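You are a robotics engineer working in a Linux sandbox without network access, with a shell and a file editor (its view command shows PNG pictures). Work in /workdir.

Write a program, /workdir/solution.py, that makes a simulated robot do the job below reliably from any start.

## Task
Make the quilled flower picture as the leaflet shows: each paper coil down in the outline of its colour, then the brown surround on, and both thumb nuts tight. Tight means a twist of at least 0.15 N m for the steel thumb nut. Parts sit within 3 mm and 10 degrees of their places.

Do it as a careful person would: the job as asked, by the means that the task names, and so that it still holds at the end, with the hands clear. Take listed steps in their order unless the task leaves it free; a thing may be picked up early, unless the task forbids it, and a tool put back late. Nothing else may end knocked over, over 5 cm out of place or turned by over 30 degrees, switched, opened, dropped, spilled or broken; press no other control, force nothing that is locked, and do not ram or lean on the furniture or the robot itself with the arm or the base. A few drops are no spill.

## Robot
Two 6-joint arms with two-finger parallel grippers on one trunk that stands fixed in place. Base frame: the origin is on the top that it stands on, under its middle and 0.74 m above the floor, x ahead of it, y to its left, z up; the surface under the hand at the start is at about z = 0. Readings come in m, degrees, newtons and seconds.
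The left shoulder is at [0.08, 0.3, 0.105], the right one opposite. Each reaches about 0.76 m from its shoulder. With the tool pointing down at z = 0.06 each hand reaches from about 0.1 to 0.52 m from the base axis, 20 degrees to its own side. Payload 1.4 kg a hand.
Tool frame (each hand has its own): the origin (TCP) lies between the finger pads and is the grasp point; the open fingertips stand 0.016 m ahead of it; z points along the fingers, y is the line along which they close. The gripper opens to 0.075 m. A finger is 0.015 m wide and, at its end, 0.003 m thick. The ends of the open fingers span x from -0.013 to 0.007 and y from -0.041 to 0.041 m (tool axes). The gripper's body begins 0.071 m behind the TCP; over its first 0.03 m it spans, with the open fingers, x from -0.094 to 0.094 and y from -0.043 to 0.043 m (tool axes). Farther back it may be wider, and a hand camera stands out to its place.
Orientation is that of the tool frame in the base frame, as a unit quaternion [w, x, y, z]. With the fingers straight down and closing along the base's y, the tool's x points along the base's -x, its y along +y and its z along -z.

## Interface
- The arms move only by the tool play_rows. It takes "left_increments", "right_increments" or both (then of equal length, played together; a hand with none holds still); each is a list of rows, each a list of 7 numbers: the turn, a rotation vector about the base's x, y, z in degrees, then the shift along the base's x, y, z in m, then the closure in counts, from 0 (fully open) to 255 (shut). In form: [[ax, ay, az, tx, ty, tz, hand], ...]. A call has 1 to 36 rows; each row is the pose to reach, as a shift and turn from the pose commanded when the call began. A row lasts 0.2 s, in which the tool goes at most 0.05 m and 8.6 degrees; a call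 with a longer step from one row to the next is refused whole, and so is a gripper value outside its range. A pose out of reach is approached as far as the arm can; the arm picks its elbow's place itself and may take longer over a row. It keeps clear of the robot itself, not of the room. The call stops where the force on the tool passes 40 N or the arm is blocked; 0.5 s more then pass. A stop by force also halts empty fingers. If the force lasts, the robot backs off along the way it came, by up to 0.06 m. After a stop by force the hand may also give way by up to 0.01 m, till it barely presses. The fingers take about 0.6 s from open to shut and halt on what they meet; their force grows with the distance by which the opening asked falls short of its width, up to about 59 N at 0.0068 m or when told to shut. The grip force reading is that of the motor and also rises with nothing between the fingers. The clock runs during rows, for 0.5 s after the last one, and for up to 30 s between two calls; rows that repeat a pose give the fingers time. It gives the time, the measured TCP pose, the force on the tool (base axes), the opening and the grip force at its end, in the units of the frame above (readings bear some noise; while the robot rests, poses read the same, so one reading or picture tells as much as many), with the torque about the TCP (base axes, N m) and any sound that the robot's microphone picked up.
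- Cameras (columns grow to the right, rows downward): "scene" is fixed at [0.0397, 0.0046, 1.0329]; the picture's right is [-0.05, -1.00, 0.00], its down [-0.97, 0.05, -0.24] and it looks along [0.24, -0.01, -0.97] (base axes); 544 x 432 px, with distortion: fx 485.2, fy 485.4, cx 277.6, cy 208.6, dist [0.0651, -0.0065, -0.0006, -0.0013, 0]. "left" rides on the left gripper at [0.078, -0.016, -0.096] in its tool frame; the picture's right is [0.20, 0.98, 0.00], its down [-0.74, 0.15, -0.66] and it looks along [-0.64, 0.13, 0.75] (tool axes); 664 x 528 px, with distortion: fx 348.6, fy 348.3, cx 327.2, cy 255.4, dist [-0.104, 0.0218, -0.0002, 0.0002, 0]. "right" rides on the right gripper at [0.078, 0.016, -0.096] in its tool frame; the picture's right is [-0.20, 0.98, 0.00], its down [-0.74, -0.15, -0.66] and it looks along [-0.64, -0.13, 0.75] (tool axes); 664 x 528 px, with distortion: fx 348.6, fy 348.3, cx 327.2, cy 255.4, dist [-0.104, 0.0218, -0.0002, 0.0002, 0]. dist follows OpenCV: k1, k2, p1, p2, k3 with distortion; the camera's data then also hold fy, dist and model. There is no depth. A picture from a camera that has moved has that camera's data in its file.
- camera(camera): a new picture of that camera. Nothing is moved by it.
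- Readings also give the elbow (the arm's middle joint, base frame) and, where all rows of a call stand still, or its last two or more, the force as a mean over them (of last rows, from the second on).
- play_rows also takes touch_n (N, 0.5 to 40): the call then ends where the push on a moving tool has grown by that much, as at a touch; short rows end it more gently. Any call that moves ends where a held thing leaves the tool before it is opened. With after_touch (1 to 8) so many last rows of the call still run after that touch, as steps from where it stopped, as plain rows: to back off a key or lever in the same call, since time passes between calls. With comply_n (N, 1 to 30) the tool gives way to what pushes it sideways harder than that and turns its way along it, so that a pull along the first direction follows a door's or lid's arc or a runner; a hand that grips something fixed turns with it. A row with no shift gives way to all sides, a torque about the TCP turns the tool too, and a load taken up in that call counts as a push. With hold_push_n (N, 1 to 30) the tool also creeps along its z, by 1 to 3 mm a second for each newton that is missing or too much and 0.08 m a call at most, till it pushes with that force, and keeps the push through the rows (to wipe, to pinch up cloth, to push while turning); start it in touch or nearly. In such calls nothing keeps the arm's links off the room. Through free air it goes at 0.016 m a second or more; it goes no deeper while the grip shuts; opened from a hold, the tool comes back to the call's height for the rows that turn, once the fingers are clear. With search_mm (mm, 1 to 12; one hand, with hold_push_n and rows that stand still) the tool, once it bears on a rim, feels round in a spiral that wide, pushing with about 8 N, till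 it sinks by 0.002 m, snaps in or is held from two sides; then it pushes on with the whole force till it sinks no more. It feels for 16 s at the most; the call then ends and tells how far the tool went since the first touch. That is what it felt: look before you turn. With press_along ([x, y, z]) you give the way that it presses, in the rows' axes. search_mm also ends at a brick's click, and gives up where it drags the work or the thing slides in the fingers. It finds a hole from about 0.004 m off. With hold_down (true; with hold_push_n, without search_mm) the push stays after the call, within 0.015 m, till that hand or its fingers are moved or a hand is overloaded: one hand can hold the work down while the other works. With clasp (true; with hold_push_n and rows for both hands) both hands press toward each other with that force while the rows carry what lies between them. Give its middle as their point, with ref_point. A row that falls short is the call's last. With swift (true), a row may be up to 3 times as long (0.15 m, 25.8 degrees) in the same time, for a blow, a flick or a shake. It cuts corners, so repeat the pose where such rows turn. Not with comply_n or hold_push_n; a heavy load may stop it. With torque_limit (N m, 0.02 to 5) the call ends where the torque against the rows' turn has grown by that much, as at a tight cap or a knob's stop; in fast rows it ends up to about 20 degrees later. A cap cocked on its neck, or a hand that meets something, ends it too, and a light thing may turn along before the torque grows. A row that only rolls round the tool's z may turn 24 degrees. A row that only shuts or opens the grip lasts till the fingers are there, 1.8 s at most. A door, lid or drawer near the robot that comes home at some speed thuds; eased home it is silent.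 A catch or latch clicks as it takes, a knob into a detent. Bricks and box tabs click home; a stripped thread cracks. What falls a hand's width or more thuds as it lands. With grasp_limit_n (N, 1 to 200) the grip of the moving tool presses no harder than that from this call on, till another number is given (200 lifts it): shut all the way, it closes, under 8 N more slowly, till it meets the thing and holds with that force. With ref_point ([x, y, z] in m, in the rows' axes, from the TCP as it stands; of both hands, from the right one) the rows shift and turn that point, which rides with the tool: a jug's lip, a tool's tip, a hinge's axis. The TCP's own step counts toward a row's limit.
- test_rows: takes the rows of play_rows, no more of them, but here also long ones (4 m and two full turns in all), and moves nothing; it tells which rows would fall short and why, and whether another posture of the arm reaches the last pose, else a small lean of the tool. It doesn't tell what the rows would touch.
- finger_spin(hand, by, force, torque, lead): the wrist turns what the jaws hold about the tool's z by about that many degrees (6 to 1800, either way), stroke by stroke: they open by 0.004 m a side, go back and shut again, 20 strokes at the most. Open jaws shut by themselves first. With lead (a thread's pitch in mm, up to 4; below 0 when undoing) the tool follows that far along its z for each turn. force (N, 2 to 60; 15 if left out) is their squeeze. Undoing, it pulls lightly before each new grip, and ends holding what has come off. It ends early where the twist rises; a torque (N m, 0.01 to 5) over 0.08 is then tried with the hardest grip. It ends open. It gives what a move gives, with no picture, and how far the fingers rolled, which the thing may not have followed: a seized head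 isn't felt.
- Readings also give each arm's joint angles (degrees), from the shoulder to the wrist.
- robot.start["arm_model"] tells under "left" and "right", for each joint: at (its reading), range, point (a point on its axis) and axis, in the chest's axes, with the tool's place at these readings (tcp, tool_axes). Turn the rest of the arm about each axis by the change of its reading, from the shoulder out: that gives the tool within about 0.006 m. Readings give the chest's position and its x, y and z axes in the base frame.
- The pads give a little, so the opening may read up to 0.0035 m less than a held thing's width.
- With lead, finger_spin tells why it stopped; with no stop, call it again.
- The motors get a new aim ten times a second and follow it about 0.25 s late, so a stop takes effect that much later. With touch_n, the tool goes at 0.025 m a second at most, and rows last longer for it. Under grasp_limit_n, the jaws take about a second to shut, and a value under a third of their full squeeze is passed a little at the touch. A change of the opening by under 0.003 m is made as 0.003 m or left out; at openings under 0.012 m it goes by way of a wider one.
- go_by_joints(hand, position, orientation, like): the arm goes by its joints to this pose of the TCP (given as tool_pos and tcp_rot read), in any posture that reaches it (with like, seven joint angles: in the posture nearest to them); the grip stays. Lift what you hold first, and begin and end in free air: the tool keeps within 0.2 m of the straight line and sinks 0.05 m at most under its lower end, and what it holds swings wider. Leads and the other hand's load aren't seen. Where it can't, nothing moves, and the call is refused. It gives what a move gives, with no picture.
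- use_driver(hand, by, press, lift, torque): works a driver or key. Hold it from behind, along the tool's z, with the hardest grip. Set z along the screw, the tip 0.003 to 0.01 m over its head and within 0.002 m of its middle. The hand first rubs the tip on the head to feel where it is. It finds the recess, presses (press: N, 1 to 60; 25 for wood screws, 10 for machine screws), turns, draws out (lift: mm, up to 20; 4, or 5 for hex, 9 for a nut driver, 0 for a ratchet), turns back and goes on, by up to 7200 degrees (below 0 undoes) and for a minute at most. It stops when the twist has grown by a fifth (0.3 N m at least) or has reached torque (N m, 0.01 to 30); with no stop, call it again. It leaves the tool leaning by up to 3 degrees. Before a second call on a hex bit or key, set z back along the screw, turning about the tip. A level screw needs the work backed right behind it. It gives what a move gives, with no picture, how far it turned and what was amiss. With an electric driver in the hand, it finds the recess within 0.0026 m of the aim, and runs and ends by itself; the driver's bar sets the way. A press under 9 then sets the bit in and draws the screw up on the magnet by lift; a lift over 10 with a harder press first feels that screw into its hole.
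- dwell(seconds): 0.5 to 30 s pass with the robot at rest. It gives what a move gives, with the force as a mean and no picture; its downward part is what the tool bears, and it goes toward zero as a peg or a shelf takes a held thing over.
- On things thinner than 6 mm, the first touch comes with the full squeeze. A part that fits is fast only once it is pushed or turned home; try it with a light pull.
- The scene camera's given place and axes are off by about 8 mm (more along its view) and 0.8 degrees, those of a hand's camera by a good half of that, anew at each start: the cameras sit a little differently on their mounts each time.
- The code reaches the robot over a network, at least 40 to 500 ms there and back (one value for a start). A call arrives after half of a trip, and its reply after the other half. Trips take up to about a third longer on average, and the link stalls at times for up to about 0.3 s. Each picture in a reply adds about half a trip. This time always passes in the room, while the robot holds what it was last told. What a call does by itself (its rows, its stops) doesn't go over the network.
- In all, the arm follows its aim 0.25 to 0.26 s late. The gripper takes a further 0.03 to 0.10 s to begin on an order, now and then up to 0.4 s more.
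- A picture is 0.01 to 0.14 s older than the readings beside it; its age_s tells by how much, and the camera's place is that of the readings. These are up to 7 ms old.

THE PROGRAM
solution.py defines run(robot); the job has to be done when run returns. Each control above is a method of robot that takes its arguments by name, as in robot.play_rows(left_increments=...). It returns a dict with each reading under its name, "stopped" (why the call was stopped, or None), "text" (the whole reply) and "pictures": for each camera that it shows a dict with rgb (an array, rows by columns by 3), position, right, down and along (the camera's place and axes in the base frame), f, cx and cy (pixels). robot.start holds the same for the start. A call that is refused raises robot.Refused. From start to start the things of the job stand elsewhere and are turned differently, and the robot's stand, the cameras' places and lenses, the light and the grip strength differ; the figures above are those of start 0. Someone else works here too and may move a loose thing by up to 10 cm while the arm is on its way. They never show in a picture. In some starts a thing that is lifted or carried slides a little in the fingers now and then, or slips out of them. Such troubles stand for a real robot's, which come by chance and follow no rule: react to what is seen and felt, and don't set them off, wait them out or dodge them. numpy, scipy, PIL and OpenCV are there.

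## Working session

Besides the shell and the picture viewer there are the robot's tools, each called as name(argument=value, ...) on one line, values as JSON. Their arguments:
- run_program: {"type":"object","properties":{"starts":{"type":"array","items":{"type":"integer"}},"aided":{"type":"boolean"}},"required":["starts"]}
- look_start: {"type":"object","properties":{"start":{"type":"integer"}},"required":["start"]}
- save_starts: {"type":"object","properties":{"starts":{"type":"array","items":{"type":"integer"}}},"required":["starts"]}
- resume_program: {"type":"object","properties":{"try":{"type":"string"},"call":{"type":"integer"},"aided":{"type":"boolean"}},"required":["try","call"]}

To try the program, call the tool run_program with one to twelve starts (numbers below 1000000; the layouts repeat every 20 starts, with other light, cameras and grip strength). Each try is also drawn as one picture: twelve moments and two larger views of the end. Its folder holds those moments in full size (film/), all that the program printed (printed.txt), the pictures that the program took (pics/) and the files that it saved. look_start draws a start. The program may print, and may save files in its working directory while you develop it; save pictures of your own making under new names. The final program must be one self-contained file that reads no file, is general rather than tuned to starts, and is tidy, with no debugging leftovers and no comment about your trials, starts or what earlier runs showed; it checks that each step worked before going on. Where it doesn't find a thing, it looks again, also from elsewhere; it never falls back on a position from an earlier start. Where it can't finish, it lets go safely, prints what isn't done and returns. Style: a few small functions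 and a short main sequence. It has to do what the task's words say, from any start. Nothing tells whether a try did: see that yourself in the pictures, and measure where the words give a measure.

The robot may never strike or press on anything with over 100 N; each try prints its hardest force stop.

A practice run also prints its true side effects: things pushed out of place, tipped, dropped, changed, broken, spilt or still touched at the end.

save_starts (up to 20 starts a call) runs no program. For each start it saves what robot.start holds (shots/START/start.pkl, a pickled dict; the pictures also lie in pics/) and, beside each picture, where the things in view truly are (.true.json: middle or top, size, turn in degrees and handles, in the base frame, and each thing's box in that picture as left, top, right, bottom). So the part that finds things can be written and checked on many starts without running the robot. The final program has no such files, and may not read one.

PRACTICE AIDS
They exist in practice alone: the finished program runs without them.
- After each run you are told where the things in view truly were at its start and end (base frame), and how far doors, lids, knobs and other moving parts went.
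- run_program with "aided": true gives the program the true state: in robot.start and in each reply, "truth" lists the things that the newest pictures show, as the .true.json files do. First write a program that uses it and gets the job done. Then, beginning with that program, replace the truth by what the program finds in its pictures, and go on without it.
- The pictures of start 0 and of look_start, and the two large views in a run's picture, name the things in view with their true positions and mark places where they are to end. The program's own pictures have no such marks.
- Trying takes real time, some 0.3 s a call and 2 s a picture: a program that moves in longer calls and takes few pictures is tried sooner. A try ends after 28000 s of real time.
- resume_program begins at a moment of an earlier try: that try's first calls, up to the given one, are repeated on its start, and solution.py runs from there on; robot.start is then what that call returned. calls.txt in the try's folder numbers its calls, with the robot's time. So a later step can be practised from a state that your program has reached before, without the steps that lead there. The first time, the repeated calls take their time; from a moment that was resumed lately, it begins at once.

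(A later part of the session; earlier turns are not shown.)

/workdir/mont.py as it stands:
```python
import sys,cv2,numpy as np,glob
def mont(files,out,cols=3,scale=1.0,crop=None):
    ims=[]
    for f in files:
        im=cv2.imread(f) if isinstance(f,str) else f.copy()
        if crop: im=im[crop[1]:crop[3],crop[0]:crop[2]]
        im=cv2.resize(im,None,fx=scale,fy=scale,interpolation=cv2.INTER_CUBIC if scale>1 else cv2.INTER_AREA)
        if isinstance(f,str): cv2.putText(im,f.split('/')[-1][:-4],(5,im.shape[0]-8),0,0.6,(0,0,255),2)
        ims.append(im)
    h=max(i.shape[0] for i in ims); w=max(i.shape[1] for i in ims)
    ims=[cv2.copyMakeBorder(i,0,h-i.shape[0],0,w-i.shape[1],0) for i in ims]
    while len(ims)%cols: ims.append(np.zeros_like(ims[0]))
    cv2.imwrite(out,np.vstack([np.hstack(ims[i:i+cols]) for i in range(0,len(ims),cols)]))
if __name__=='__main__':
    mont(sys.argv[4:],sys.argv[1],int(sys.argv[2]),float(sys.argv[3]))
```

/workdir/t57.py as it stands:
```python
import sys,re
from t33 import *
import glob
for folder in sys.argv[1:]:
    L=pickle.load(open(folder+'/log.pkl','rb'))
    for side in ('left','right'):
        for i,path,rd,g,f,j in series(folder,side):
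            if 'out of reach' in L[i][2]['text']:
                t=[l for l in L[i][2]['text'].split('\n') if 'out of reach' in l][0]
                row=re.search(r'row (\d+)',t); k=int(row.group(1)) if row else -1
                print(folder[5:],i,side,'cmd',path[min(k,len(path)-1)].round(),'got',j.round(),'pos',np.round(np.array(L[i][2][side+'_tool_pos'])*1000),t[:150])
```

run_program(starts=[2,8,12,15], aided=true)

```text
start 2: the program ran to its end; ended at 1190 s after 491 calls; force stops 0; side effects: none; picture: runs/017_start2/film.png
truly, at the start (base frame, m): centre coil middle [0.179, -0.087, 0.025], turned 81.0 degrees; petal coil middle [0.129, -0.168, 0.009], turned -91.0 degrees; petal coil middle [0.291, -0.196, 0.025], turned -147.0 degrees; petal coil middle [0.25, -0.071, 0.025], turned 175.0 degrees; petal coil middle [0.487, -0.208, 0.025], turned 53.0 degrees; petal coil middle [0.442, -0.298, 0.025], turned -170.0 degrees; leaf coil middle [0.408, -0.134, 0.025], turned -131.0 degrees; bud coil middle [0.211, -0.331, 0.009], turned 0.0 degrees; leaf coil middle [0.306, -0.308, 0.025], turned 45.0 degrees; bud coil middle [0.443, -0.012, 0.025], turned -120.0 degrees; picture surround middle [0.285, 0.35, 0.03], turned -90.0 degrees; steel thumb nut middle [0.351, -0.084, 0.023], turned 41.0 degrees; steel thumb nut middle [0.479, 0.19, 0.023], turned 132.0 degrees; quilling board middle [0.33, 0.085, 0.013], turned -90.0 degrees; picture panel middle [0.285, 0.085, 0.034], turned -90.0 degrees; quilling leaflet middle [0.613, 0.1, 0.133], turned -90.0 degrees
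truly, at the end (base frame, m): centre coil middle [0.305, 0.085, 0.037], turned 157.0 degrees; petal coil middle [0.129, -0.168, 0.009], turned -91.0 degrees; petal coil middle [0.318, 0.045, 0.037], turned -72.0 degrees; petal coil middle [0.272, 0.061, 0.037], turned -144.0 degrees; petal coil middle [0.272, 0.109, 0.037], turned 144.0 degrees; petal coil middle [0.318, 0.124, 0.037], turned 72.0 degrees; leaf coil middle [0.224, 0.054, 0.037], turned -70.0 degrees; bud coil middle [0.261, 0.151, 0.037], turned -6.0 degrees; leaf coil middle [0.224, 0.116, 0.037], turned 70.0 degrees; bud coil middle [0.26, 0.019, 0.037], turned -90.0 degrees; picture surround middle [0.285, 0.35, 0.03], turned -90.0 degrees; steel thumb nut middle [0.351, -0.084, 0.023], turned 41.0 degrees; steel thumb nut middle [0.479, 0.19, 0.023], turned 132.0 degrees; orange t-shirt middle [0.344, 0.657, 0.038], its own corners (two of the hem, then the upper outer ends) [[0.3, 0.672, 0.005], [0.355, 0.675, 0.005], [0.443, 0.676, 0.005], [0.299, 0.605, 0.005]], the middle of its top edge [0.374, 0.655, 0.061], 19% lying open; grey shirt tray middle [0.35, 0.665, 0.043], turned -90.0 degrees; picture panel middle [0.285, 0.085, 0.034], turned -90.0 degrees
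[79] Setback: the left arm stopped: out of reach
[91] Setback: the left arm stopped: out of reach
[103] Setback: the left arm stopped: out of reach
[116] Setback: the left arm stopped: out of reach
[128] Setback: the left arm stopped: out of reach
[140] Setback: the left arm stopped: out of reach
[152] Setback: the left arm stopped: out of reach
[164] Setback: the left arm stopped: out of reach
[491] Not done: a red coil, the surround, the nuts.
[491] cpu 44 robot time 1190.2

start 8: the program ran to its end; ended at 941 s after 599 calls; force stops 0; side effects: none; picture: runs/017_start8/film.png
truly, at the start (base frame, m): centre coil middle [0.241, -0.107, 0.025], turned -161.0 degrees; petal coil middle [0.178, -0.161, 0.009], turned -160.0 degrees; petal coil middle [0.393, -0.349, 0.009], turned -10.0 degrees; petal coil middle [0.347, -0.117, 0.025], turned -119.0 degrees; petal coil middle [0.447, -0.18, 0.025], turned 163.0 degrees; petal coil middle [0.368, -0.26, 0.025], turned -128.0 degrees; leaf coil middle [0.519, -0.119, 0.025], turned -79.0 degrees; bud coil middle [0.203, -0.312, 0.009], turned 90.0 degrees; leaf coil middle [0.501, -0.238, 0.025], turned -68.0 degrees; bud coil middle [0.423, -0.09, 0.025], turned 116.0 degrees; picture surround middle [0.335, 0.35, 0.03], turned -90.0 degrees; steel thumb nut middle [0.483, 0.059, 0.023], turned -70.0 degrees; steel thumb nut middle [0.482, -0.036, 0.023], turned 147.0 degrees; quilling board middle [0.38, 0.085, 0.013], turned -90.0 degrees; picture panel middle [0.335, 0.085, 0.034], turned -90.0 degrees; quilling leaflet middle [0.671, 0.09, 0.133], turned -89.0 degrees
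truly, at the end (base frame, m): centre coil middle [0.343, -0.065, 0.037], turned -56.0 degrees; petal coil middle [0.384, -0.063, 0.037], turned 3.0 degrees; petal coil middle [0.358, -0.104, 0.037], turned -69.0 degrees; petal coil middle [0.311, -0.091, 0.037], turned -141.0 degrees; petal coil middle [0.309, -0.042, 0.037], turned 146.0 degrees; petal coil middle [0.354, -0.026, 0.037], turned 73.0 degrees; leaf coil middle [0.264, -0.1, 0.037], turned -68.0 degrees; bud coil middle [0.296, -0.002, 0.037], turned 124.0 degrees; leaf coil middle [0.261, -0.038, 0.037], turned 73.0 degrees; bud coil middle [0.302, -0.133, 0.037], turned 107.0 degrees; picture surround middle [0.333, 0.082, 0.038], turned -90.0 degrees; steel thumb nut middle [0.473, -0.084, 0.023], turned -68.0 degrees; steel thumb nut middle [0.476, -0.179, 0.023], turned 149.0 degrees; picture panel middle [0.323, -0.066, 0.034], turned -87.0 degrees; quilling board middle [0.369, -0.063, 0.013], turned -88.0 degrees
[512] Setback: the surround keeps catching
[582] Setback: the surround can't be grasped
[585] Setback: the surround can't be grasped
[588] Setback: the surround can't be grasped
[591] Setback: the surround can't be grasped
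[594] Setback: the surround can't be grasped
[597] Setback: the surround can't be grasped
[599] Not done: the surround, the nuts.
[599] cpu 57 robot time 941.0

start 12: the program ran to its end; ended at 1188 s after 661 calls; force stops 0; side effects: none; picture: runs/017_start12/film.png
truly, at the start (base frame, m): centre coil middle [0.173, -0.129, 0.009], turned -106.0 degrees; petal coil middle [0.172, -0.281, 0.009], turned 55.0 degrees; petal coil middle [0.412, -0.332, 0.025], turned 141.0 degrees; petal coil middle [0.175, -0.073, 0.009], turned 99.0 degrees; petal coil middle [0.381, -0.229, 0.025], turned -165.0 degrees; petal coil middle [0.359, -0.335, 0.025], turned 87.0 degrees; leaf coil middle [0.38, -0.174, 0.025], turned -167.0 degrees; bud coil middle [0.228, -0.327, 0.025], turned -81.0 degrees; leaf coil middle [0.5, -0.288, 0.025], turned 95.0 degrees; bud coil middle [0.483, -0.015, 0.025], turned -41.0 degrees; picture surround middle [0.335, 0.3, 0.03], turned -90.0 degrees; steel thumb nut middle [0.494, -0.143, 0.023], turned -151.0 degrees; steel thumb nut middle [0.513, 0.153, 0.023], turned 60.0 degrees; quilling board middle [0.38, 0.035, 0.013], turned -90.0 degrees; picture panel middle [0.335, 0.035, 0.034], turned -90.0 degrees; orange t-shirt middle [0.394, 0.607, 0.038], its own corners (two of the hem, then the upper outer ends) [[0.35, 0.622, 0.005], [0.405, 0.625, 0.005], [0.493, 0.626, 0.005], [0.349, 0.555, 0.005]], the middle of its top edge [0.424, 0.605, 0.061], 19% lying open
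truly, at the end (base frame, m): centre coil middle [0.355, 0.035, 0.037], turned 152.0 degrees; petal coil middle [0.396, 0.034, 0.037], turned -1.0 degrees; petal coil middle [0.366, -0.004, 0.037], turned -73.0 degrees; petal coil middle [0.321, 0.012, 0.037], turned -146.0 degrees; petal coil middle [0.322, 0.06, 0.037], turned 143.0 degrees; petal coil middle [0.368, 0.074, 0.037], turned 71.0 degrees; leaf coil middle [0.272, 0.006, 0.037], turned -71.0 degrees; bud coil middle [0.312, 0.102, 0.037], turned -125.0 degrees; leaf coil middle [0.274, 0.067, 0.037], turned 68.0 degrees; bud coil middle [0.309, -0.03, 0.037], turned -36.0 degrees; picture surround middle [0.335, 0.035, 0.034], turned -91.0 degrees; steel thumb nut middle [0.332, -0.067, 0.047], turned 93.0 degrees; steel thumb nut middle [0.337, 0.139, 0.047], turned 115.0 degrees; orange t-shirt middle [0.394, 0.607, 0.038], its own corners (two of the hem, then the upper outer ends) [[0.35, 0.622, 0.005], [0.405, 0.625, 0.005], [0.493, 0.626, 0.005], [0.349, 0.555, 0.005]], the middle of its top edge [0.424, 0.605, 0.061], 19% lying open; grey shirt tray middle [0.4, 0.615, 0.043], turned -90.0 degrees
[66] Setback: the right arm stopped: out of reach
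[73] Setback: the right arm stopped: out of reach
[661] The picture is finished.
[661] cpu 44 robot time 1187.5

start 15: the program ran to its end; ended at 1511 s after 588 calls; force stops 0; side effects: none; picture: runs/017_start15/film.png
truly, at the start (base frame, m): centre coil middle [0.354, -0.034, 0.025], turned 177.0 degrees; petal coil middle [0.183, -0.153, 0.009], turned -119.0 degrees; petal coil middle [0.509, -0.159, 0.025], turned -157.0 degrees; petal coil middle [0.202, -0.047, 0.009], turned 114.0 degrees; petal coil middle [0.409, -0.176, 0.025], turned 49.0 degrees; petal coil middle [0.438, -0.249, 0.025], turned -162.0 degrees; leaf coil middle [0.483, 0.135, 0.025], turned 148.0 degrees; bud coil middle [0.224, -0.282, 0.009], turned -1.0 degrees; leaf coil middle [0.498, -0.215, 0.025], turned 71.0 degrees; bud coil middle [0.499, -0.048, 0.025], turned 108.0 degrees; picture surround middle [0.335, 0.4, 0.03], turned -90.0 degrees; steel thumb nut middle [0.48, 0.288, 0.023], turned 71.0 degrees; steel thumb nut middle [0.511, 0.047, 0.023], turned 78.0 degrees; quilling board middle [0.38, 0.135, 0.013], turned -90.0 degrees; picture panel middle [0.335, 0.135, 0.034], turned -90.0 degrees; quilling leaflet middle [0.666, 0.108, 0.133], turned -92.0 degrees
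truly, at the end (base frame, m): centre coil middle [0.355, 0.135, 0.037], turned 81.0 degrees; petal coil middle [0.397, 0.135, 0.037], turned 0.0 degrees; petal coil middle [0.367, 0.096, 0.037], turned -72.0 degrees; petal coil middle [0.322, 0.111, 0.037], turned -144.0 degrees; petal coil middle [0.321, 0.16, 0.037], turned 144.0 degrees; petal coil middle [0.368, 0.174, 0.037], turned 72.0 degrees; leaf coil middle [0.274, 0.104, 0.037], turned 109.0 degrees; bud coil middle [0.224, -0.282, 0.009], turned -1.0 degrees; leaf coil middle [0.274, 0.167, 0.037], turned 70.0 degrees; bud coil middle [0.311, 0.069, 0.037], turned 107.0 degrees; picture surround middle [0.335, 0.4, 0.03], turned -90.0 degrees; steel thumb nut middle [0.48, 0.288, 0.023], turned 71.0 degrees; steel thumb nut middle [0.511, 0.047, 0.023], turned 78.0 degrees; orange t-shirt middle [0.394, 0.707, 0.038], its own corners (two of the hem, then the upper outer ends) [[0.35, 0.722, 0.005], [0.405, 0.725, 0.005], [0.493, 0.726, 0.005], [0.349, 0.655, 0.005]], the middle of its top edge [0.424, 0.705, 0.061], 19% lying open; grey shirt tray middle [0.4, 0.715, 0.043], turned -90.0 degrees; picture panel middle [0.335, 0.135, 0.034], turned -90.0 degrees
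[303] Setback: the left arm stopped: out of reach
[325] Setback: the left arm stopped: out of reach
[347] Setback: the left arm stopped: out of reach
[369] Setback: the left arm stopped: out of reach
[391] Setback: the left arm stopped: out of reach
[413] Setback: the left arm stopped: out of reach
[435] Setback: the left arm stopped: out of reach
[457] Setback: the left arm stopped: out of reach
[588] Not done: a teal coil, the surround, the nuts.
[588] cpu 58 robot time 1511.2
```

```bash
cd /workdir && cat runs/017_start8/notes.txt | awk -F'[][]' '$2>=440' | cut -c1-170; python t57.py runs/017_start2 runs/017_start12 runs/017_start15 | cut -c1-260 | head -50
```

```text
[442] surround 0.59 0.61 [ -0.5 264.7  31.1   0.5   0.4   0.5]
[442] left [ -0.  103.   12.7   0.    0.    0. ]
[444]   bar 0.99 0.53 [-0.8  0.9] [-0.0, 0.0, -0.28]
[448]   gripped [0.2 0.3 0. ] [ 0.1 -0.2  0.3]
[450]   bar 0.33 0.29 [0. 0.] [-0.0, -0.0, 1.01]
[452]   bar 0.26 0.23 [0. 0.] [0.0, 0.0, -0.19]
[454]   bar 0.26 0.28 [0. 0.] [0.0, 0.0, -0.2]
[454]    off 64.5 [-4.5 63.3  8.1] [-4.5 63.3  8.1] [2.6, 22.7, 3.3]
[456]   bar 0.55 0.28 [0. 0.] [0.0, 0.0, -0.38]
[456]    off 64.5 [-4.3 63.2  7.6] [-4.3 63.2  7.6] [0.6, 23.9, 3.0]
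[458]   bar 0.71 0.19 [ 4.6 -1. ] [-0.0, -0.0, 0.75]
[458]    off 64.5 [-8.9 62.4  7.4] [-8.9 62.4  7.4] [2.2, 25.2, 3.9]
[460]   bar 0.7 0.21 [0. 0.] [-0.0, -0.0, 0.16]
[460]    off 64.5 [-7.6 62.8  6.8] [-7.6 62.8  6.8] [-1.8, 21.6, 1.6]
[462]   bar 0.71 0.17 [-0.2  0.1] [-0.0, 0.0, 0.29]
[462]    off 57.0 [-7.5 62.6  6.3] [-7.5 62.6  6.3] [2.7, 22.5, 4.3]
[464]   bar 0.58 0.21 [0. 0.] [-0.0, -0.0, 0.16]
[464]    off 64.5 [-5.5 62.5  4.1] [-5.5 62.5  4.1] [0.7, 23.1, 0.2]
[466]   bar 0.56 0.21 [0. 0.] [0.0, 0.0, -0.0]
[466]    off 64.5 [-6.9 62.7  5.2] [-6.9 62.7  5.2] [7.1, 20.5, 4.1]
[468]   bar 0.55 0.21 [0. 0.] [0.0, -0.0, -0.07]
[468]    off 64.5 [-7.  62.8  5.1] [-7.  62.8  5.1] [4.4, 22.1, 2.5]
[470]   bar 0.7 0.18 [0. 0.] [-0.0, -0.0, 0.05]
[470]    off 64.5 [-6.9 62.8  5.2] [-6.9 62.8  5.2] [0.8, 21.6, 0.9]
[472]   bar 0.56 0.14 [0. 0.] [0.0, 0.0, -0.12]
[472]    off 57.0 [-8.1 62.7  5.9] [-8.1 62.7  5.9] [1.2, 22.3, 3.9]
[474]   bar 0.7 0.14 [0. 0.] [-0.0, 0.0, 0.17]
[474]    off 64.5 [-7.2 62.5  4.2] [-7.2 62.5  4.2] [0.9, 22.6, 0.5]
[476]   bar 0.71 0.18 [ 0.4 -0.2] [-0.0, -0.0, 0.67]
[476]    off 64.5 [-6.9 62.2  6. ] [-6.9 62.2  6. ] [-0.8, 22.8, 1.0]
[478]   bar 0.71 0.14 [0.  0.1] [-0.0, 0.0, 0.06]
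[478]    off 64.5 [-7.  62.4  5.6] [-7.  62.4  5.6] [2.3, 20.0, 2.5]
[480]   bar 0.71 0.17 [-0. -0.] [-0.0, 0.0, 0.06]
[480]    off 64.5 [-7.  62.4  5.6] [-7.  62.4  5.6] [3.3, 19.9, 2.2]
[482]   bar 0.69 0.38 [0. 0.] [-0.0, -0.0, 0.75]
[482]    off 57.0 [-8.2 62.6  7. ] [-8.2 62.6  7. ] [1.6, 22.3, 3.5]
[484]   bar 0.72 0.27 [0. 0.] [-0.0, -0.0, 0.06]
[484]    off 64.5 [-8.9 62.5  5. ] [-8.9 62.5  5. ] [0.9, 21.2, -0.2]
[486]   bar 0.73 0.21 [-0.  0.] [0.0, -0.0, -0.07]
[486]    off 64.5 [-9.5 62.6  5.5] [-9.5 62.6  5.5] [3.9, 21.1, 2.5]
[488]   bar 0.72 0.23 [ 0. -0.] [0.0, 0.0, -0.06]
[488]    off 64.5 [-9.5 62.7  5.4] [-9.5 62.7  5.4] [1.9, 20.2, 0.8]
[490]   bar 0.7 0.25 [0. 0.] [-0.0, -0.0, 0.0]
[490]    off 64.5 [-9.5 62.6  5.4] [-9.5 62.6  5.4] [2.0, 19.9, 1.5]
[492]   bar 0.73 0.32 [-0.2  0.2] [0.0, -0.0, -0.07]
[492]    off 57.0 [-10.4  62.7   6.4] [-10.4  62.7   6.4] [-0.7, 23.6, 3.3]
[494]   bar 0.72 0.26 [ 0.3 -0.2] [-0.0, -0.0, 0.11]
[494]    off 64.5 [-11.4  62.2   6.1] [-11.4  62.2   6.1] [-2.6, 23.2, -0.1]
[496]   bar 0.63 0.31 [0. 0.] [-0.0, 0.0, 0.01]
[496]    off 64.5 [-11.4  62.2   5.9] [-11.4  62.2   5.9] [-2.2, 21.9, 2.1]
[498]   bar 0.73 0.29 [ 0. -0.] [0.0, 0.0, -0.06]
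[498]    off 64.5 [-11.4  62.2   5.9] [-11.4  62.2   5.9] [-1.8, 22.8, 2.1]
[500]   bar 0.72 0.25 [-0.  0.] [0.0, 0.0, -0.03]
[500]    off 64.5 [-11.3  62.1   5.9] [-11.3  62.1   5.9] [-1.4, 22.2, 1.6]
[502]   bar 0.73 0.34 [-0.2  0.1] [-0.0, -0.0, 0.0]
[502]    off 57.0 [-10.8  62.5   6.4] [-10.8  62.5   6.4] [-0.3, 21.1, 3.5]
[504]   bar 0.61 0.31 [0. 0.] [-0.0, -0.0, 0.01]
[504]    off 64.5 [-8.1 62.4  4.7] [-8.1 62.4  4.7] [1.2, 20.5, 0.5]
[506]   bar 0.6 0.25 [0. 0.] [0.0, 0.0, -0.11]
[506]    off 64.5 [-8.7 61.9  5.5] [-8.7 61.9  5.5] [-1.1, 23.7, -0.4]
[508]   bar 0.61 0.27 [0. 0.] [-0.0, -0.0, 0.06]
[508]    off 64.5 [-8.7 61.9  5.5] [-8.7 61.9  5.5] [1.9, 21.9, 0.8]
[510]   bar 0.6 0.25 [0. 0.] [0.0, 0.0, -0.04]
[510]    off 64.5 [-8.7 62.   5.5] [-8.7 62.   5.5] [2.4, 21.7, 1.4]
[512]   bar 0.72 0.35 [-0.1  0.1] [0.0, -0.0, -0.21]
[512]    off 57.0 [-9.4 62.2  6.4] [-9.4 62.2  6.4] [1.9, 20.8, 2.6]
[512] Setback: the surround keeps catching
[518] surround 0.63 0.68 [-11.   70.3  32.   -0.8  -0.1  -2.7]
[518] left [ -0.  103.   12.7   0.    0.    0. ]
[520]   bar 0.99 0.5 [-0.5 -0.3] [0.0, -0.0, -0.1]
[525]   gripped [ 0.2 -1.3 -0.2] [0. 0. 0.]
[527]   bar 0.97 0.65 [0.4 0.2] [-0.0, -0.0, 0.23]
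[529]   bar 0.97 0.68 [-0. -0.] [0.0, 0.0, -0.02]
[531]   bar 0.98 0.68 [-0.  0.] [-0.0, -0.0, 0.02]
[531]    off 64.5 [-0.3  1.2  0.8] [-0.3  1.2  0.8] [-0.5, 0.1, 0.6]
[533]   bar 0.98 0.62 [0. 0.] [0.0, 0.0, -0.01]
[533]    off 64.5 [-0.4  0.6  0.8] [-0.4  0.6  0.8] [1.1, -0.1, -0.2]
[535]   bar 0.98 0.43 [ 0. -0.] [0.0, -0.0, -0.01]
[535]    off 57.0 [ 0.8  0.3 -0.9] [ 0.8  0.3 -0.9] [-2.9, -0.1, -2.4]
[537]   bar 0.98 0.46 [-0.  0.] [0.0, 0.0, -0.02]
[537]    off 56.75 [ 0.5 -0.4 -1.2] [ 0.5 -0.4 -1.2] [-1.0, 0.4, -2.3]
[539]   bar 0.98 0.45 [-0.  0.] [0.0, -0.0, -0.03]
[539]    off 56.75 [ 0.7 -0.4 -1.2] [ 0.7 -0.4 -1.2] [-1.2, 0.9, -1.5]
[541]   bar 0.98 0.45 [-0.  0.] [-0.0, 0.0, 0.03]
[541]    off 56.75 [ 1.2  0.5 -1.2] [ 1.2  0.5 -1.2] [2.7, -1.8, -0.7]
[543]   bar 0.98 0.46 [ 0. -0.] [-0.0, 0.0, 0.02]
[543]    off 56.75 [ 1.1  0.5 -1.2] [ 1.1  0.5 -1.2] [2.7, -0.7, -0.7]
[545]   bar 0.98 0.5 [ 0. -0.] [-0.0, 0.0, 0.01]
[545]    off 50.0 [-0.4 -0.4  2. ] [-0.4 -0.4  2. ] [-0.4, 0.9, -0.8]
[547]   bar 0.98 0.41 [-0.  0.] [0.0, 0.0, -0.02]
[547]    off 48.5 [-0.6 -1.6  0.5] [-0.1 -1.5  3.7] [2.0, -0.8, 0.5]
[549]   bar 0.98 0.41 [-0.  0.] [0.0, 0.0, -0.01]
[549]    off 48.5 [-0.6 -1.4  0.4] [ 0.  -1.4  3.2] [-0.6, 0.3, -1.0]
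[551]   bar 0.98 0.45 [0. 0.] [-0.0, 0.0, 0.03]
[551]    off 48.5 [-0.2 -1.6  0.6] [-0.1 -1.6  2.5] [-2.6, 1.4, 0.3]
[553]   bar 0.98 0.43 [-0. -0.] [-0.0, -0.0, 0.02]
[553]    off 48.5 [-0.2 -1.7  0.6] [-0.2 -1.7  2.5] [-2.5, 1.0, 0.2]
[555]   bar 0.98 0.45 [-0.1  0.1] [-0.0, 0.0, 0.01]
[555]    off 40.0 [ 0.5 -3.4  2.5] [ 0.5 -3.4  5.7] [-0.2, 0.0, 3.5]
[557]   bar 0.98 0.44 [0. 0.] [0.0, 0.0, -0.01]
[557]    off 48.5 [ 0.3 -0.7 -1.6] [-0.1 -0.7 -1.5] [1.2, 0.2, -1.2]
[559]   bar 0.98 0.44 [-0. -0.] [-0.0, 0.0, 0.03]
[559]    off 48.5 [-0.2  0.5 -0.9] [-0.4  0.5 -1.6] [0.5, -0.5, -1.9]
[561]   bar 0.98 0.47 [-0.  0.] [-0.0, 0.0, 0.07]
[561]    off 40.0 [-0.2 -3.3  2.3] [-1.  -3.3  5.9] [-3.9, 3.2, 0.2]
[563]   bar 0.98 0.45 [ 0. -0.] [0.0, 0.0, -0.02]
[563]    off 48.5 [1.5 0.4 1.4] [1.1 0.4 1.2] [4.1, -2.2, -0.6]
[565]   bar 0.98 0.44 [0. 0.] [0.0, -0.0, -0.04]
[565]    off 48.5 [0.2 0.6 0.3] [ 0.   0.6 -0.3] [2.8, -0.3, 0.0]
[567]   bar 0.98 0.47 [-0.  0.] [-0.0, 0.0, 0.05]
[567]    off 40.0 [-0.9 -3.7  2.3] [-1.5 -3.7  6. ] [0.5, 0.5, 2.7]
[569]   bar 0.98 0.43 [ 0. -0.] [0.0, -0.0, -0.02]
[569]    off 48.5 [-0.3 -0.4 -1.2] [-1.  -0.4 -1.5] [0.8, 0.1, -1.4]
[571]   bar 0.98 0.44 [-0.  0.] [0.0, 0.0, -0.04]
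[571]    off 48.5 [-0.3 -0.2 -1.1] [-0.9 -0.2 -1.4] [1.1, 0.1, -2.3]
[573]   bar 0.98 0.44 [-0. -0.] [-0.0, 0.0, 0.03]
[573]    off 48.5 [0.2 0.1 0.2] [-0.5  0.1 -0.5] [-0.8, 0.4, -2.3]
[575]   bar 0.98 0.6 [-0. -0.] [-0.0, -0.0, 0.03]
[575]    off 40.0 [-0.3 -1.7  3.2] [-0.3 -1.7  6. ] [0.9, 0.5, 2.1]
[579] surround 0.59 0.49 [  5.5 -12.2  28.7  -6.9  -1.6   0.9]
[582] surround 0.62 0.55 [  2.1 -14.1  28.4  -5.7  -3.2   1.8]
[582] Setback: the surround can't be grasped
[585] surround 0.6 0.54 [  2.  -13.9  28.5  -5.7  -3.3   1.9]
[585] Setback: the surround can't be grasped
[588] surround 0.65 0.56 [  2.3 -13.1  28.2  -5.7  -3.2   1.9]
[588] Setback: the surround can't be grasped
[591] surround 0.62 0.53 [  3.  -12.9  28.   -5.6  -3.4   2.1]
[591] Setback: the surround can't be grasped
[594] surround 0.62 0.55 [  2.9 -12.8  28.3  -5.7  -3.3   2.1]
[594] Setback: the surround can't be grasped
[597] surround 0.65 0.55 [  2.8 -13.2  28.1  -5.7  -3.3   1.9]
[597] Setback: the surround can't be grasped
[599] Not done: the surround, the nuts.
[599] cpu 57 robot time 941.0
017_start2 79 left cmd [-83.  50.  52.  67.  90.   6.] got [-82.  51.  50.  69.  89.   6.] pos [ 128. -170.   40.] left hand out of reach, approached as far as the arm can: row 1 (row 1: the arm would meet the other arm; short by 0.005 m and 0.0 degrees)
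017_start2 91 left cmd [-82.  51.  51.  67.  90.   6.] got [-82.  50.  52.  67.  90.   6.] pos [ 129. -171.   41.] left hand out of reach, approached as far as the arm can: row 1 (row 1: the arm would meet the other arm; short by 0.004 m and 0.0 degrees)
017_start2 103 left cmd [-82.  50.  52.  67.  90.   6.] got [-82.  51.  50.  69.  90.   6.] pos [ 129. -171.   41.] left hand out of reach, approached as far as the arm can: row 1 (row 1: the arm would meet the other arm; short by 0.004 m and 0.0 degrees)
017_start2 116 left cmd [-82.  51.  51.  68.  90.   6.] got [-82.  50.  51.  68.  90.   6.] pos [ 128. -171.   40.] left hand out of reach, approached as far as the arm can: row 1 (row 1: the arm would meet the other arm; short by 0.004 m and 0.0 degrees)
017_start2 128 left cmd [-83.  50.  52.  67.  90.   6.] got [-82.  50.  51.  68.  90.   6.] pos [ 128. -172.   40.] left hand out of reach, approached as far as the arm can: row 2 (row 2: the arm would meet the other arm; short by 0.005 m and 0.0 degrees)
017_start2 140 left cmd [-83.  51.  52.  67.  90.   6.] got [-82.  50.  52.  68.  90.   7.] pos [ 128. -171.   39.] left hand out of reach, approached as far as the arm can: row 2 (row 2: the arm would meet the robot's body; short by 0.007 m and 0.0 degrees)
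017_start2 152 left cmd [-82.  51.  52.  66.  90.   7.] got [-82.  50.  51.  68.  90.   6.] pos [ 129. -171.   39.] left hand out of reach, approached as far as the arm can: row 2 (row 2: the arm would meet the other arm; short by 0.008 m and 0.0 degrees)
017_start2 164 left cmd [-82.  50.  52.  67.  90.   6.] got [-82.  50.  52.  68.  90.   6.] pos [ 128. -171.   40.] left hand out of reach, approached as far as the arm can: row 1 (row 1: the arm would meet the other arm; short by 0.003 m and 0.0 degrees)
017_start2 426 left cmd [-83.  51.  51.  68.  90.   6.] got [-82.  51.  49.  69.  90.   6.] pos [ 128. -172.   42.] left hand out of reach, approached as far as the arm can: row 1 (row 1: the arm would meet the other arm; short by 0.006 m and 0.0 degrees)
017_start2 438 left cmd [-83.  51.  51.  67.  90.   6.] got [-82.  51.  50.  69.  90.   6.] pos [ 127. -172.   41.] left hand out of reach, approached as far as the arm can: row 1 (row 1: the arm would meet the other arm; short by 0.005 m and 0.0 degrees)
017_start2 450 left cmd [-83.  51.  52.  67.  90.   6.] got [-82.  50.  52.  67.  90.   6.] pos [ 128. -171.   40.] left hand out of reach, approached as far as the arm can: row 2 (row 2: the arm would meet the other arm; short by 0.004 m and 0.0 degrees)
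017_start2 462 left cmd [-82.  50.  52.  67.  90.   6.] got [-82.  51.  49.  70.  90.   6.] pos [ 128. -172.   41.] left hand out of reach, approached as far as the arm can: row 1 (row 1: the arm would meet the other arm; short by 0.006 m and 0.0 degrees)
017_start2 475 left cmd [-83.  51.  52.  67.  90.   6.] got [-82.  50.  51.  68.  90.   6.] pos [ 127. -172.   40.] left hand out of reach, approached as far as the arm can: row 2 (row 2: the arm would meet the robot's body; short by 0.008 m and 0.0 degrees)
017_start12 66 right cmd [-11. -29. 139.  70.  90.  45.] got [-11. -29. 138.  71.  90.  44.] pos [ 176. -291.   72.] right hand out of reach, approached as far as the arm can: row 21 (row 21: the arm would meet the robot's body; short by 0.003 m and 0.0 degree
017_start12 73 right cmd [ 29. -13. 141.  60.  94. -29.] got [ 29. -13. 140.  61.  94. -29.] pos [ 178. -270.   31.] right hand out of reach, approached as far as the arm can: row 2 (row 2: the arm would meet the robot's body; short by 0.004 m and 0.0 degrees)
017_start15 303 left cmd [-71.  54.  55.  33. 104.  18.] got [-71.  53.  56.  33. 104.  18.] pos [ 230. -271.   27.] left hand out of reach, approached as far as the arm can: row 5 (row 5: the arm would meet the other arm; short by 0.007 m and 0.0 degrees)
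017_start15 325 left cmd [-71.  54.  55.  33. 103.  17.] got [-71.  53.  56.  33. 104.  17.] pos [ 230. -272.   26.] left hand out of reach, approached as far as the arm can: row 5 (row 5: the arm would meet the other arm; short by 0.005 m and 0.0 degrees)
017_start15 347 left cmd [-71.  54.  56.  32. 104.  17.] got [-71.  53.  56.  33. 104.  18.] pos [ 230. -270.   27.] left hand out of reach, approached as far as the arm can: row 5 (row 5: the arm would meet the other arm; short by 0.006 m and 0.0 degrees)
017_start15 369 left cmd [-71.  54.  55.  33. 104.  17.] got [-71.  53.  56.  33. 104.  17.] pos [ 229. -272.   26.] left hand out of reach, approached as far as the arm can: row 5 (row 5: the arm would meet the other arm; short by 0.005 m and 0.0 degrees)
017_start15 391 left cmd [-71.  54.  55.  33. 104.  17.] got [-71.  53.  56.  33. 104.  17.] pos [ 230. -271.   26.] left hand out of reach, approached as far as the arm can: row 5 (row 5: the arm would meet the other arm; short by 0.005 m and 0.0 degrees)
017_start15 413 left cmd [-71.  54.  55.  33. 103.  17.] got [-71.  53.  57.  33. 103.  17.] pos [ 230. -270.   26.] left hand out of reach, approached as far as the arm can: row 5 (row 5: the arm would meet the other arm; short by 0.006 m and 0.0 degrees)
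017_start15 435 left cmd [-71.  54.  55.  33. 104.  18.] got [-71.  53.  56.  33. 104.  18.] pos [ 229. -271.   26.] left hand out of reach, approached as far as the arm can: row 5 (row 5: the arm would meet the other arm; short by 0.006 m and 0.0 degrees)
017_start15 457 left cmd [-71.  54.  55.  33. 104.  18.] got [-71.  53.  56.  33. 104.  19.] pos [ 230. -271.   27.] left hand out of reach, approached as far as the arm can: row 5 (row 5: the arm would meet the other arm; short by 0.007 m and 0.0 degrees)
017_start15 497 left cmd [-71.  55.  54.  34. 105.  18.] got [-71.  53.  56.  33. 104.  18.] pos [ 229. -271.   26.] left hand out of reach, approached as far as the arm can: row 5 (row 5: the arm would meet the other arm; short by 0.007 m and 0.0 degrees)
017_start15 519 left cmd [-71.  54.  55.  33. 104.  18.] got [-71.  53.  56.  33. 104.  18.] pos [ 229. -271.   26.] left hand out of reach, approached as far as the arm can: row 5 (row 5: the arm would meet the other arm; short by 0.006 m and 0.0 degrees)
017_start15 541 left cmd [-71.  54.  55.  33. 105.  18.] got [-71.  53.  56.  34. 104.  19.] pos [ 230. -270.   27.] left hand out of reach, approached as far as the arm can: row 5 (row 5: the arm would meet the other arm; short by 0.006 m and 0.0 degrees)
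017_start15 563 left cmd [-71.  54.  55.  33. 104.  18.] got [-71.  53.  56.  33. 104.  18.] pos [ 229. -270.   27.] left hand out of reach, approached as far as the arm can: row 5 (row 5: the arm would meet the other arm; short by 0.007 m and 0.0 degrees)
017_start15 585 left cmd [-71.  54.  54.  34. 104.  19.] got [-71.  53.  56.  33. 104.  18.] pos [ 229. -270.   27.] left hand out of reach, approached as far as the arm can: row 5 (row 5: the arm would meet the other arm; short by 0.007 m and 0.0 degrees)
```

View /workdir/runs/017_start8/film.png

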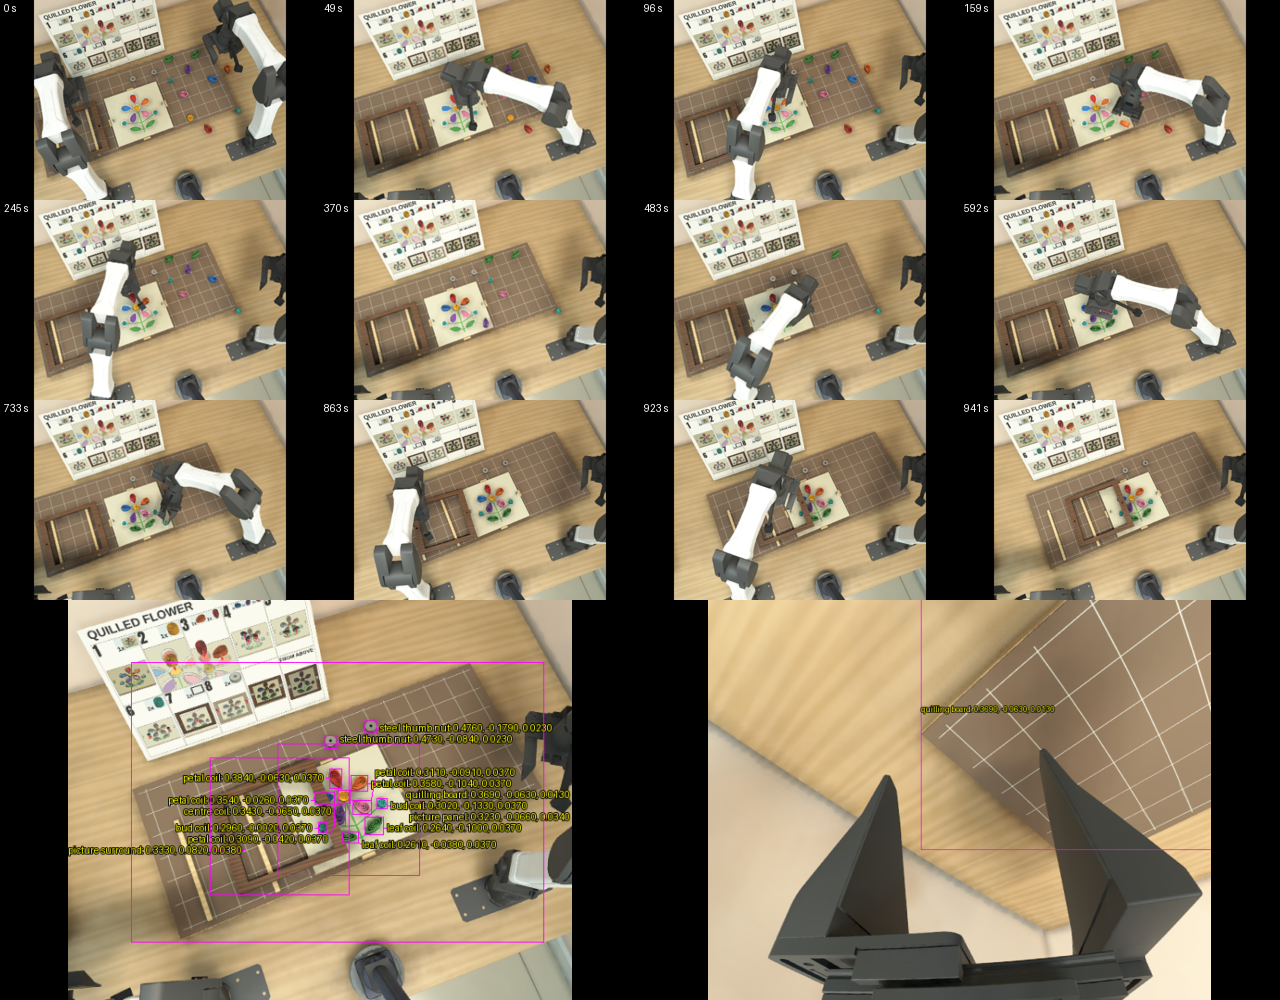

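```bash
cd /workdir && cat show.py tr.py t46.py | head -70; python t46.py runs/017_start8 443-456 | cut -c1-220; python tr.py runs/017_start8 surround 443 460 | cut -c1-200; ls runs/017_start8/pics | awk -F_ '$1>=443 && $1<=456' | head -30
```

```text
import sys
from replay import *
from mont import mont
def pics(folder,ids,cols=3,scale=.8,crop=None,out='v/a.png'):
    r=Replay(folder); ims=[]
    for i in ids:
        j=max(k for k in r.files if k<=i); im=cv2.imread(r.files[j])
        if crop: im=im[crop[1]:crop[3],crop[0]:crop[2]].copy()
        cv2.putText(im,str(j),(5,im.shape[0]-6),0,.5,(0,0,255),1); ims.append(im)
    mont(ims,out,cols,scale)
if __name__=='__main__':
    a=sys.argv
    pics(a[1],[int(x) for x in a[2].split(',')],int(a[3]) if len(a)>3 else 3,float(a[4]) if len(a)>4 else .8,[int(x) for x in a[5].split(',')] if len(a)>5 else None)
import pickle, sys, numpy as np
def trace(folder,name,a,b):
    L=pickle.load(open(folder+'/log.pkl','rb'))
    pc=np.array([t for t in L[0][2]['truth'] if t['name']=='picture panel'][0]['centre'])*1000; pc[2]=0
    last=None
    for i,(n,k,r) in enumerate(L):
        if a<=i<=b and isinstance(r,dict) and n=='camera':
            now=[(np.round(np.array(t['centre'])*1000-pc).astype(int).tolist(),t.get('yaw'),t.get('tilt'),[round(1000*z) for z in t.get('foot_top_z',[])]) for t in r.get('truth',[]) if name in t['name']]
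            if now!=last: print(i,k['camera'],now)
            last=now
if __name__=='__main__': trace(sys.argv[1],sys.argv[2],int(sys.argv[3]),int(sys.argv[4]))
import pickle,sys,numpy as np
np.set_printoptions(suppress=True,linewidth=200,precision=1)
def show(folder,a,b):
    L=pickle.load(open(folder+'/log.pkl','rb'))
    for i in range(a,b+1):
        n,k,r=L[i]
        if n=='play_rows':
            side='left' if 'left_increments' in k else 'right'
            rows=np.array(k[side+'_increments'])
            print(i,side,len(rows),'last',rows[-1,3:6]*1000,round(rows[-1,6]),'pos',np.array(r[side+'_tool_pos'])*1000,'F',r[side+'_ft_force'],'w',r[side+'_grip_width'],'t',r['time'],r['stopped'])
        elif n=='camera':
            print(i,'cam',k['camera'])
if __name__=='__main__':
    for a in sys.argv[2:]: show(sys.argv[1],*map(int,a.split('-'))); print()
443 left 11 last [  12.7  109.  -118.3] 122 pos [333.  456.9  64. ] F [-0.3, -0.6, 1.1] w 0.0395 t 803.3 None
444 cam left
445 left 5 last [  0.3   0.6 -20.1] 122 pos [334.2 457.7  43.2] F [0.9, 0.9, 1.0] w 0.0395 t 805.1 None
446 left 3 last [0. 0. 0.] 255 pos [334.1 458.1  42.8] F [-2.1, -0.9, -0.4] w 0.0235 t 806.5 None
447 left 2 last [ 0.1 -0.1 -1.7] 255 pos [334.  458.2  42.4] F [3.2, 1.4, 4.7] w 0.0235 t 807.5 None
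448 cam left
449 left 7 last [-0.1  0.6 40. ] 255 pos [335.4 459.3  79.9] F [-0.8, 0.1, -2.7] w 0.023 t 809.8 None
450 cam left
451 left 20 last [   1.6 -273.8   -0.7] 255 pos [333.6 243.3  84.3] F [1.2, 21.2, 2.7] w 0.0235 t 814.6 None
452 cam left
453 left 2 last [-0.2 -1.5 -7.4] 255 pos [331.3 243.3  78.7] F [2.6, 22.7, 3.3] w 0.0238 t 815.9 None
454 cam left
455 left 2 last [ 0.1 -1.1 -0.2] 255 pos [331.5 243.2  78.2] F [0.6, 23.9, 3.0] w 0.0238 t 817.1 None
456 cam left

444 left [([0, 265, 30], -90.0, 0, [24, 36])]
448 left [([0, 264, 30], -90.0, 0, [24, 36])]
450 left [([3, 266, 55], -90.0, 3, [41, 68])]
452 left [([-8, 70, 59], -93.0, 7, [33, 85])]
454 left [([-9, 70, 56], -93.0, 7, [32, 81])]
456 left [([-9, 70, 56], -93.0, 7, [31, 80])]
460 left [([-9, 70, 55], -93.0, 7, [30, 81])]
446_left.json
446_left.png
450_left.json
450_left.png
452_left.json
452_left.png
454_left.json
454_left.png
456_left.json
456_left.png
```

```bash
cd /workdir && python show.py runs/017_start8 444,448,450,452,525,527 3 .62 && for d in runs/01[457]*; do echo $d; grep -A3 -E "^\[[0-9]+\] (left|right) \[" $d/notes.txt | grep -E "bar|gripped" | head -3 | cut -c1-100; done
```

```text
runs/014_start0
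runs/014_start1
runs/014_start13
runs/014_start6
runs/015_start2
runs/015_start3
[356]   bar 0.99 0.56 [-1.3  0.3] [0.0, 0.0, 0.2]
[359]   gripped [ 0.5  0.3 -0.1] [ 0.  -0.6  0.1]
[361]   bar 0.96 0.71 [1.1 0.2] [0.0, 0.0, -0.22]
runs/015_start4
[366]   bar -0.06 0.03 [0. 0.] [0.0, 0.0, 3.91]
[372]   bar 1.0 0.54 [-0.9  0.4] [0.0, 0.0, 0.16]
[375]   gripped [-0.4  0.2 -0.2] [ 0.3  0.4 -0.3]
runs/015_start5
[348]   bar 0.99 0.52 [-1.2  0.4] [0.0, 0.0, 0.19]
[352]   gripped [ 0.3 -0.9  0.8] [ 0.4 -0.2 -0.7]
[354]   bar 0.98 0.68 [1.2 0.2] [-0.0, -0.0, -0.13]
runs/017_start12
[324]   bar 1.0 0.54 [-0.9  0.3] [0.0, 0.0, 0.09]
[328]   gripped [0.3 0.1 0.2] [-0.4  0.2  0.1]
[330]   bar 0.99 0.54 [0.8 0.2] [0.0, -0.0, 0.02]
runs/017_start15
runs/017_start2
runs/017_start8
[444]   bar 0.99 0.53 [-0.8  0.9] [-0.0, 0.0, -0.28]
[448]   gripped [0.2 0.3 0. ] [ 0.1 -0.2  0.3]
[450]   bar 0.33 0.29 [0. 0.] [-0.0, -0.0, 1.01]grep: runs/014_start0/notes.txt: No such file or directory
grep: runs/014_start1/notes.txt: No such file or directory
grep: runs/014_start13/notes.txt: No such file or directory
grep: runs/014_start6/notes.txt: No such file or directory
```

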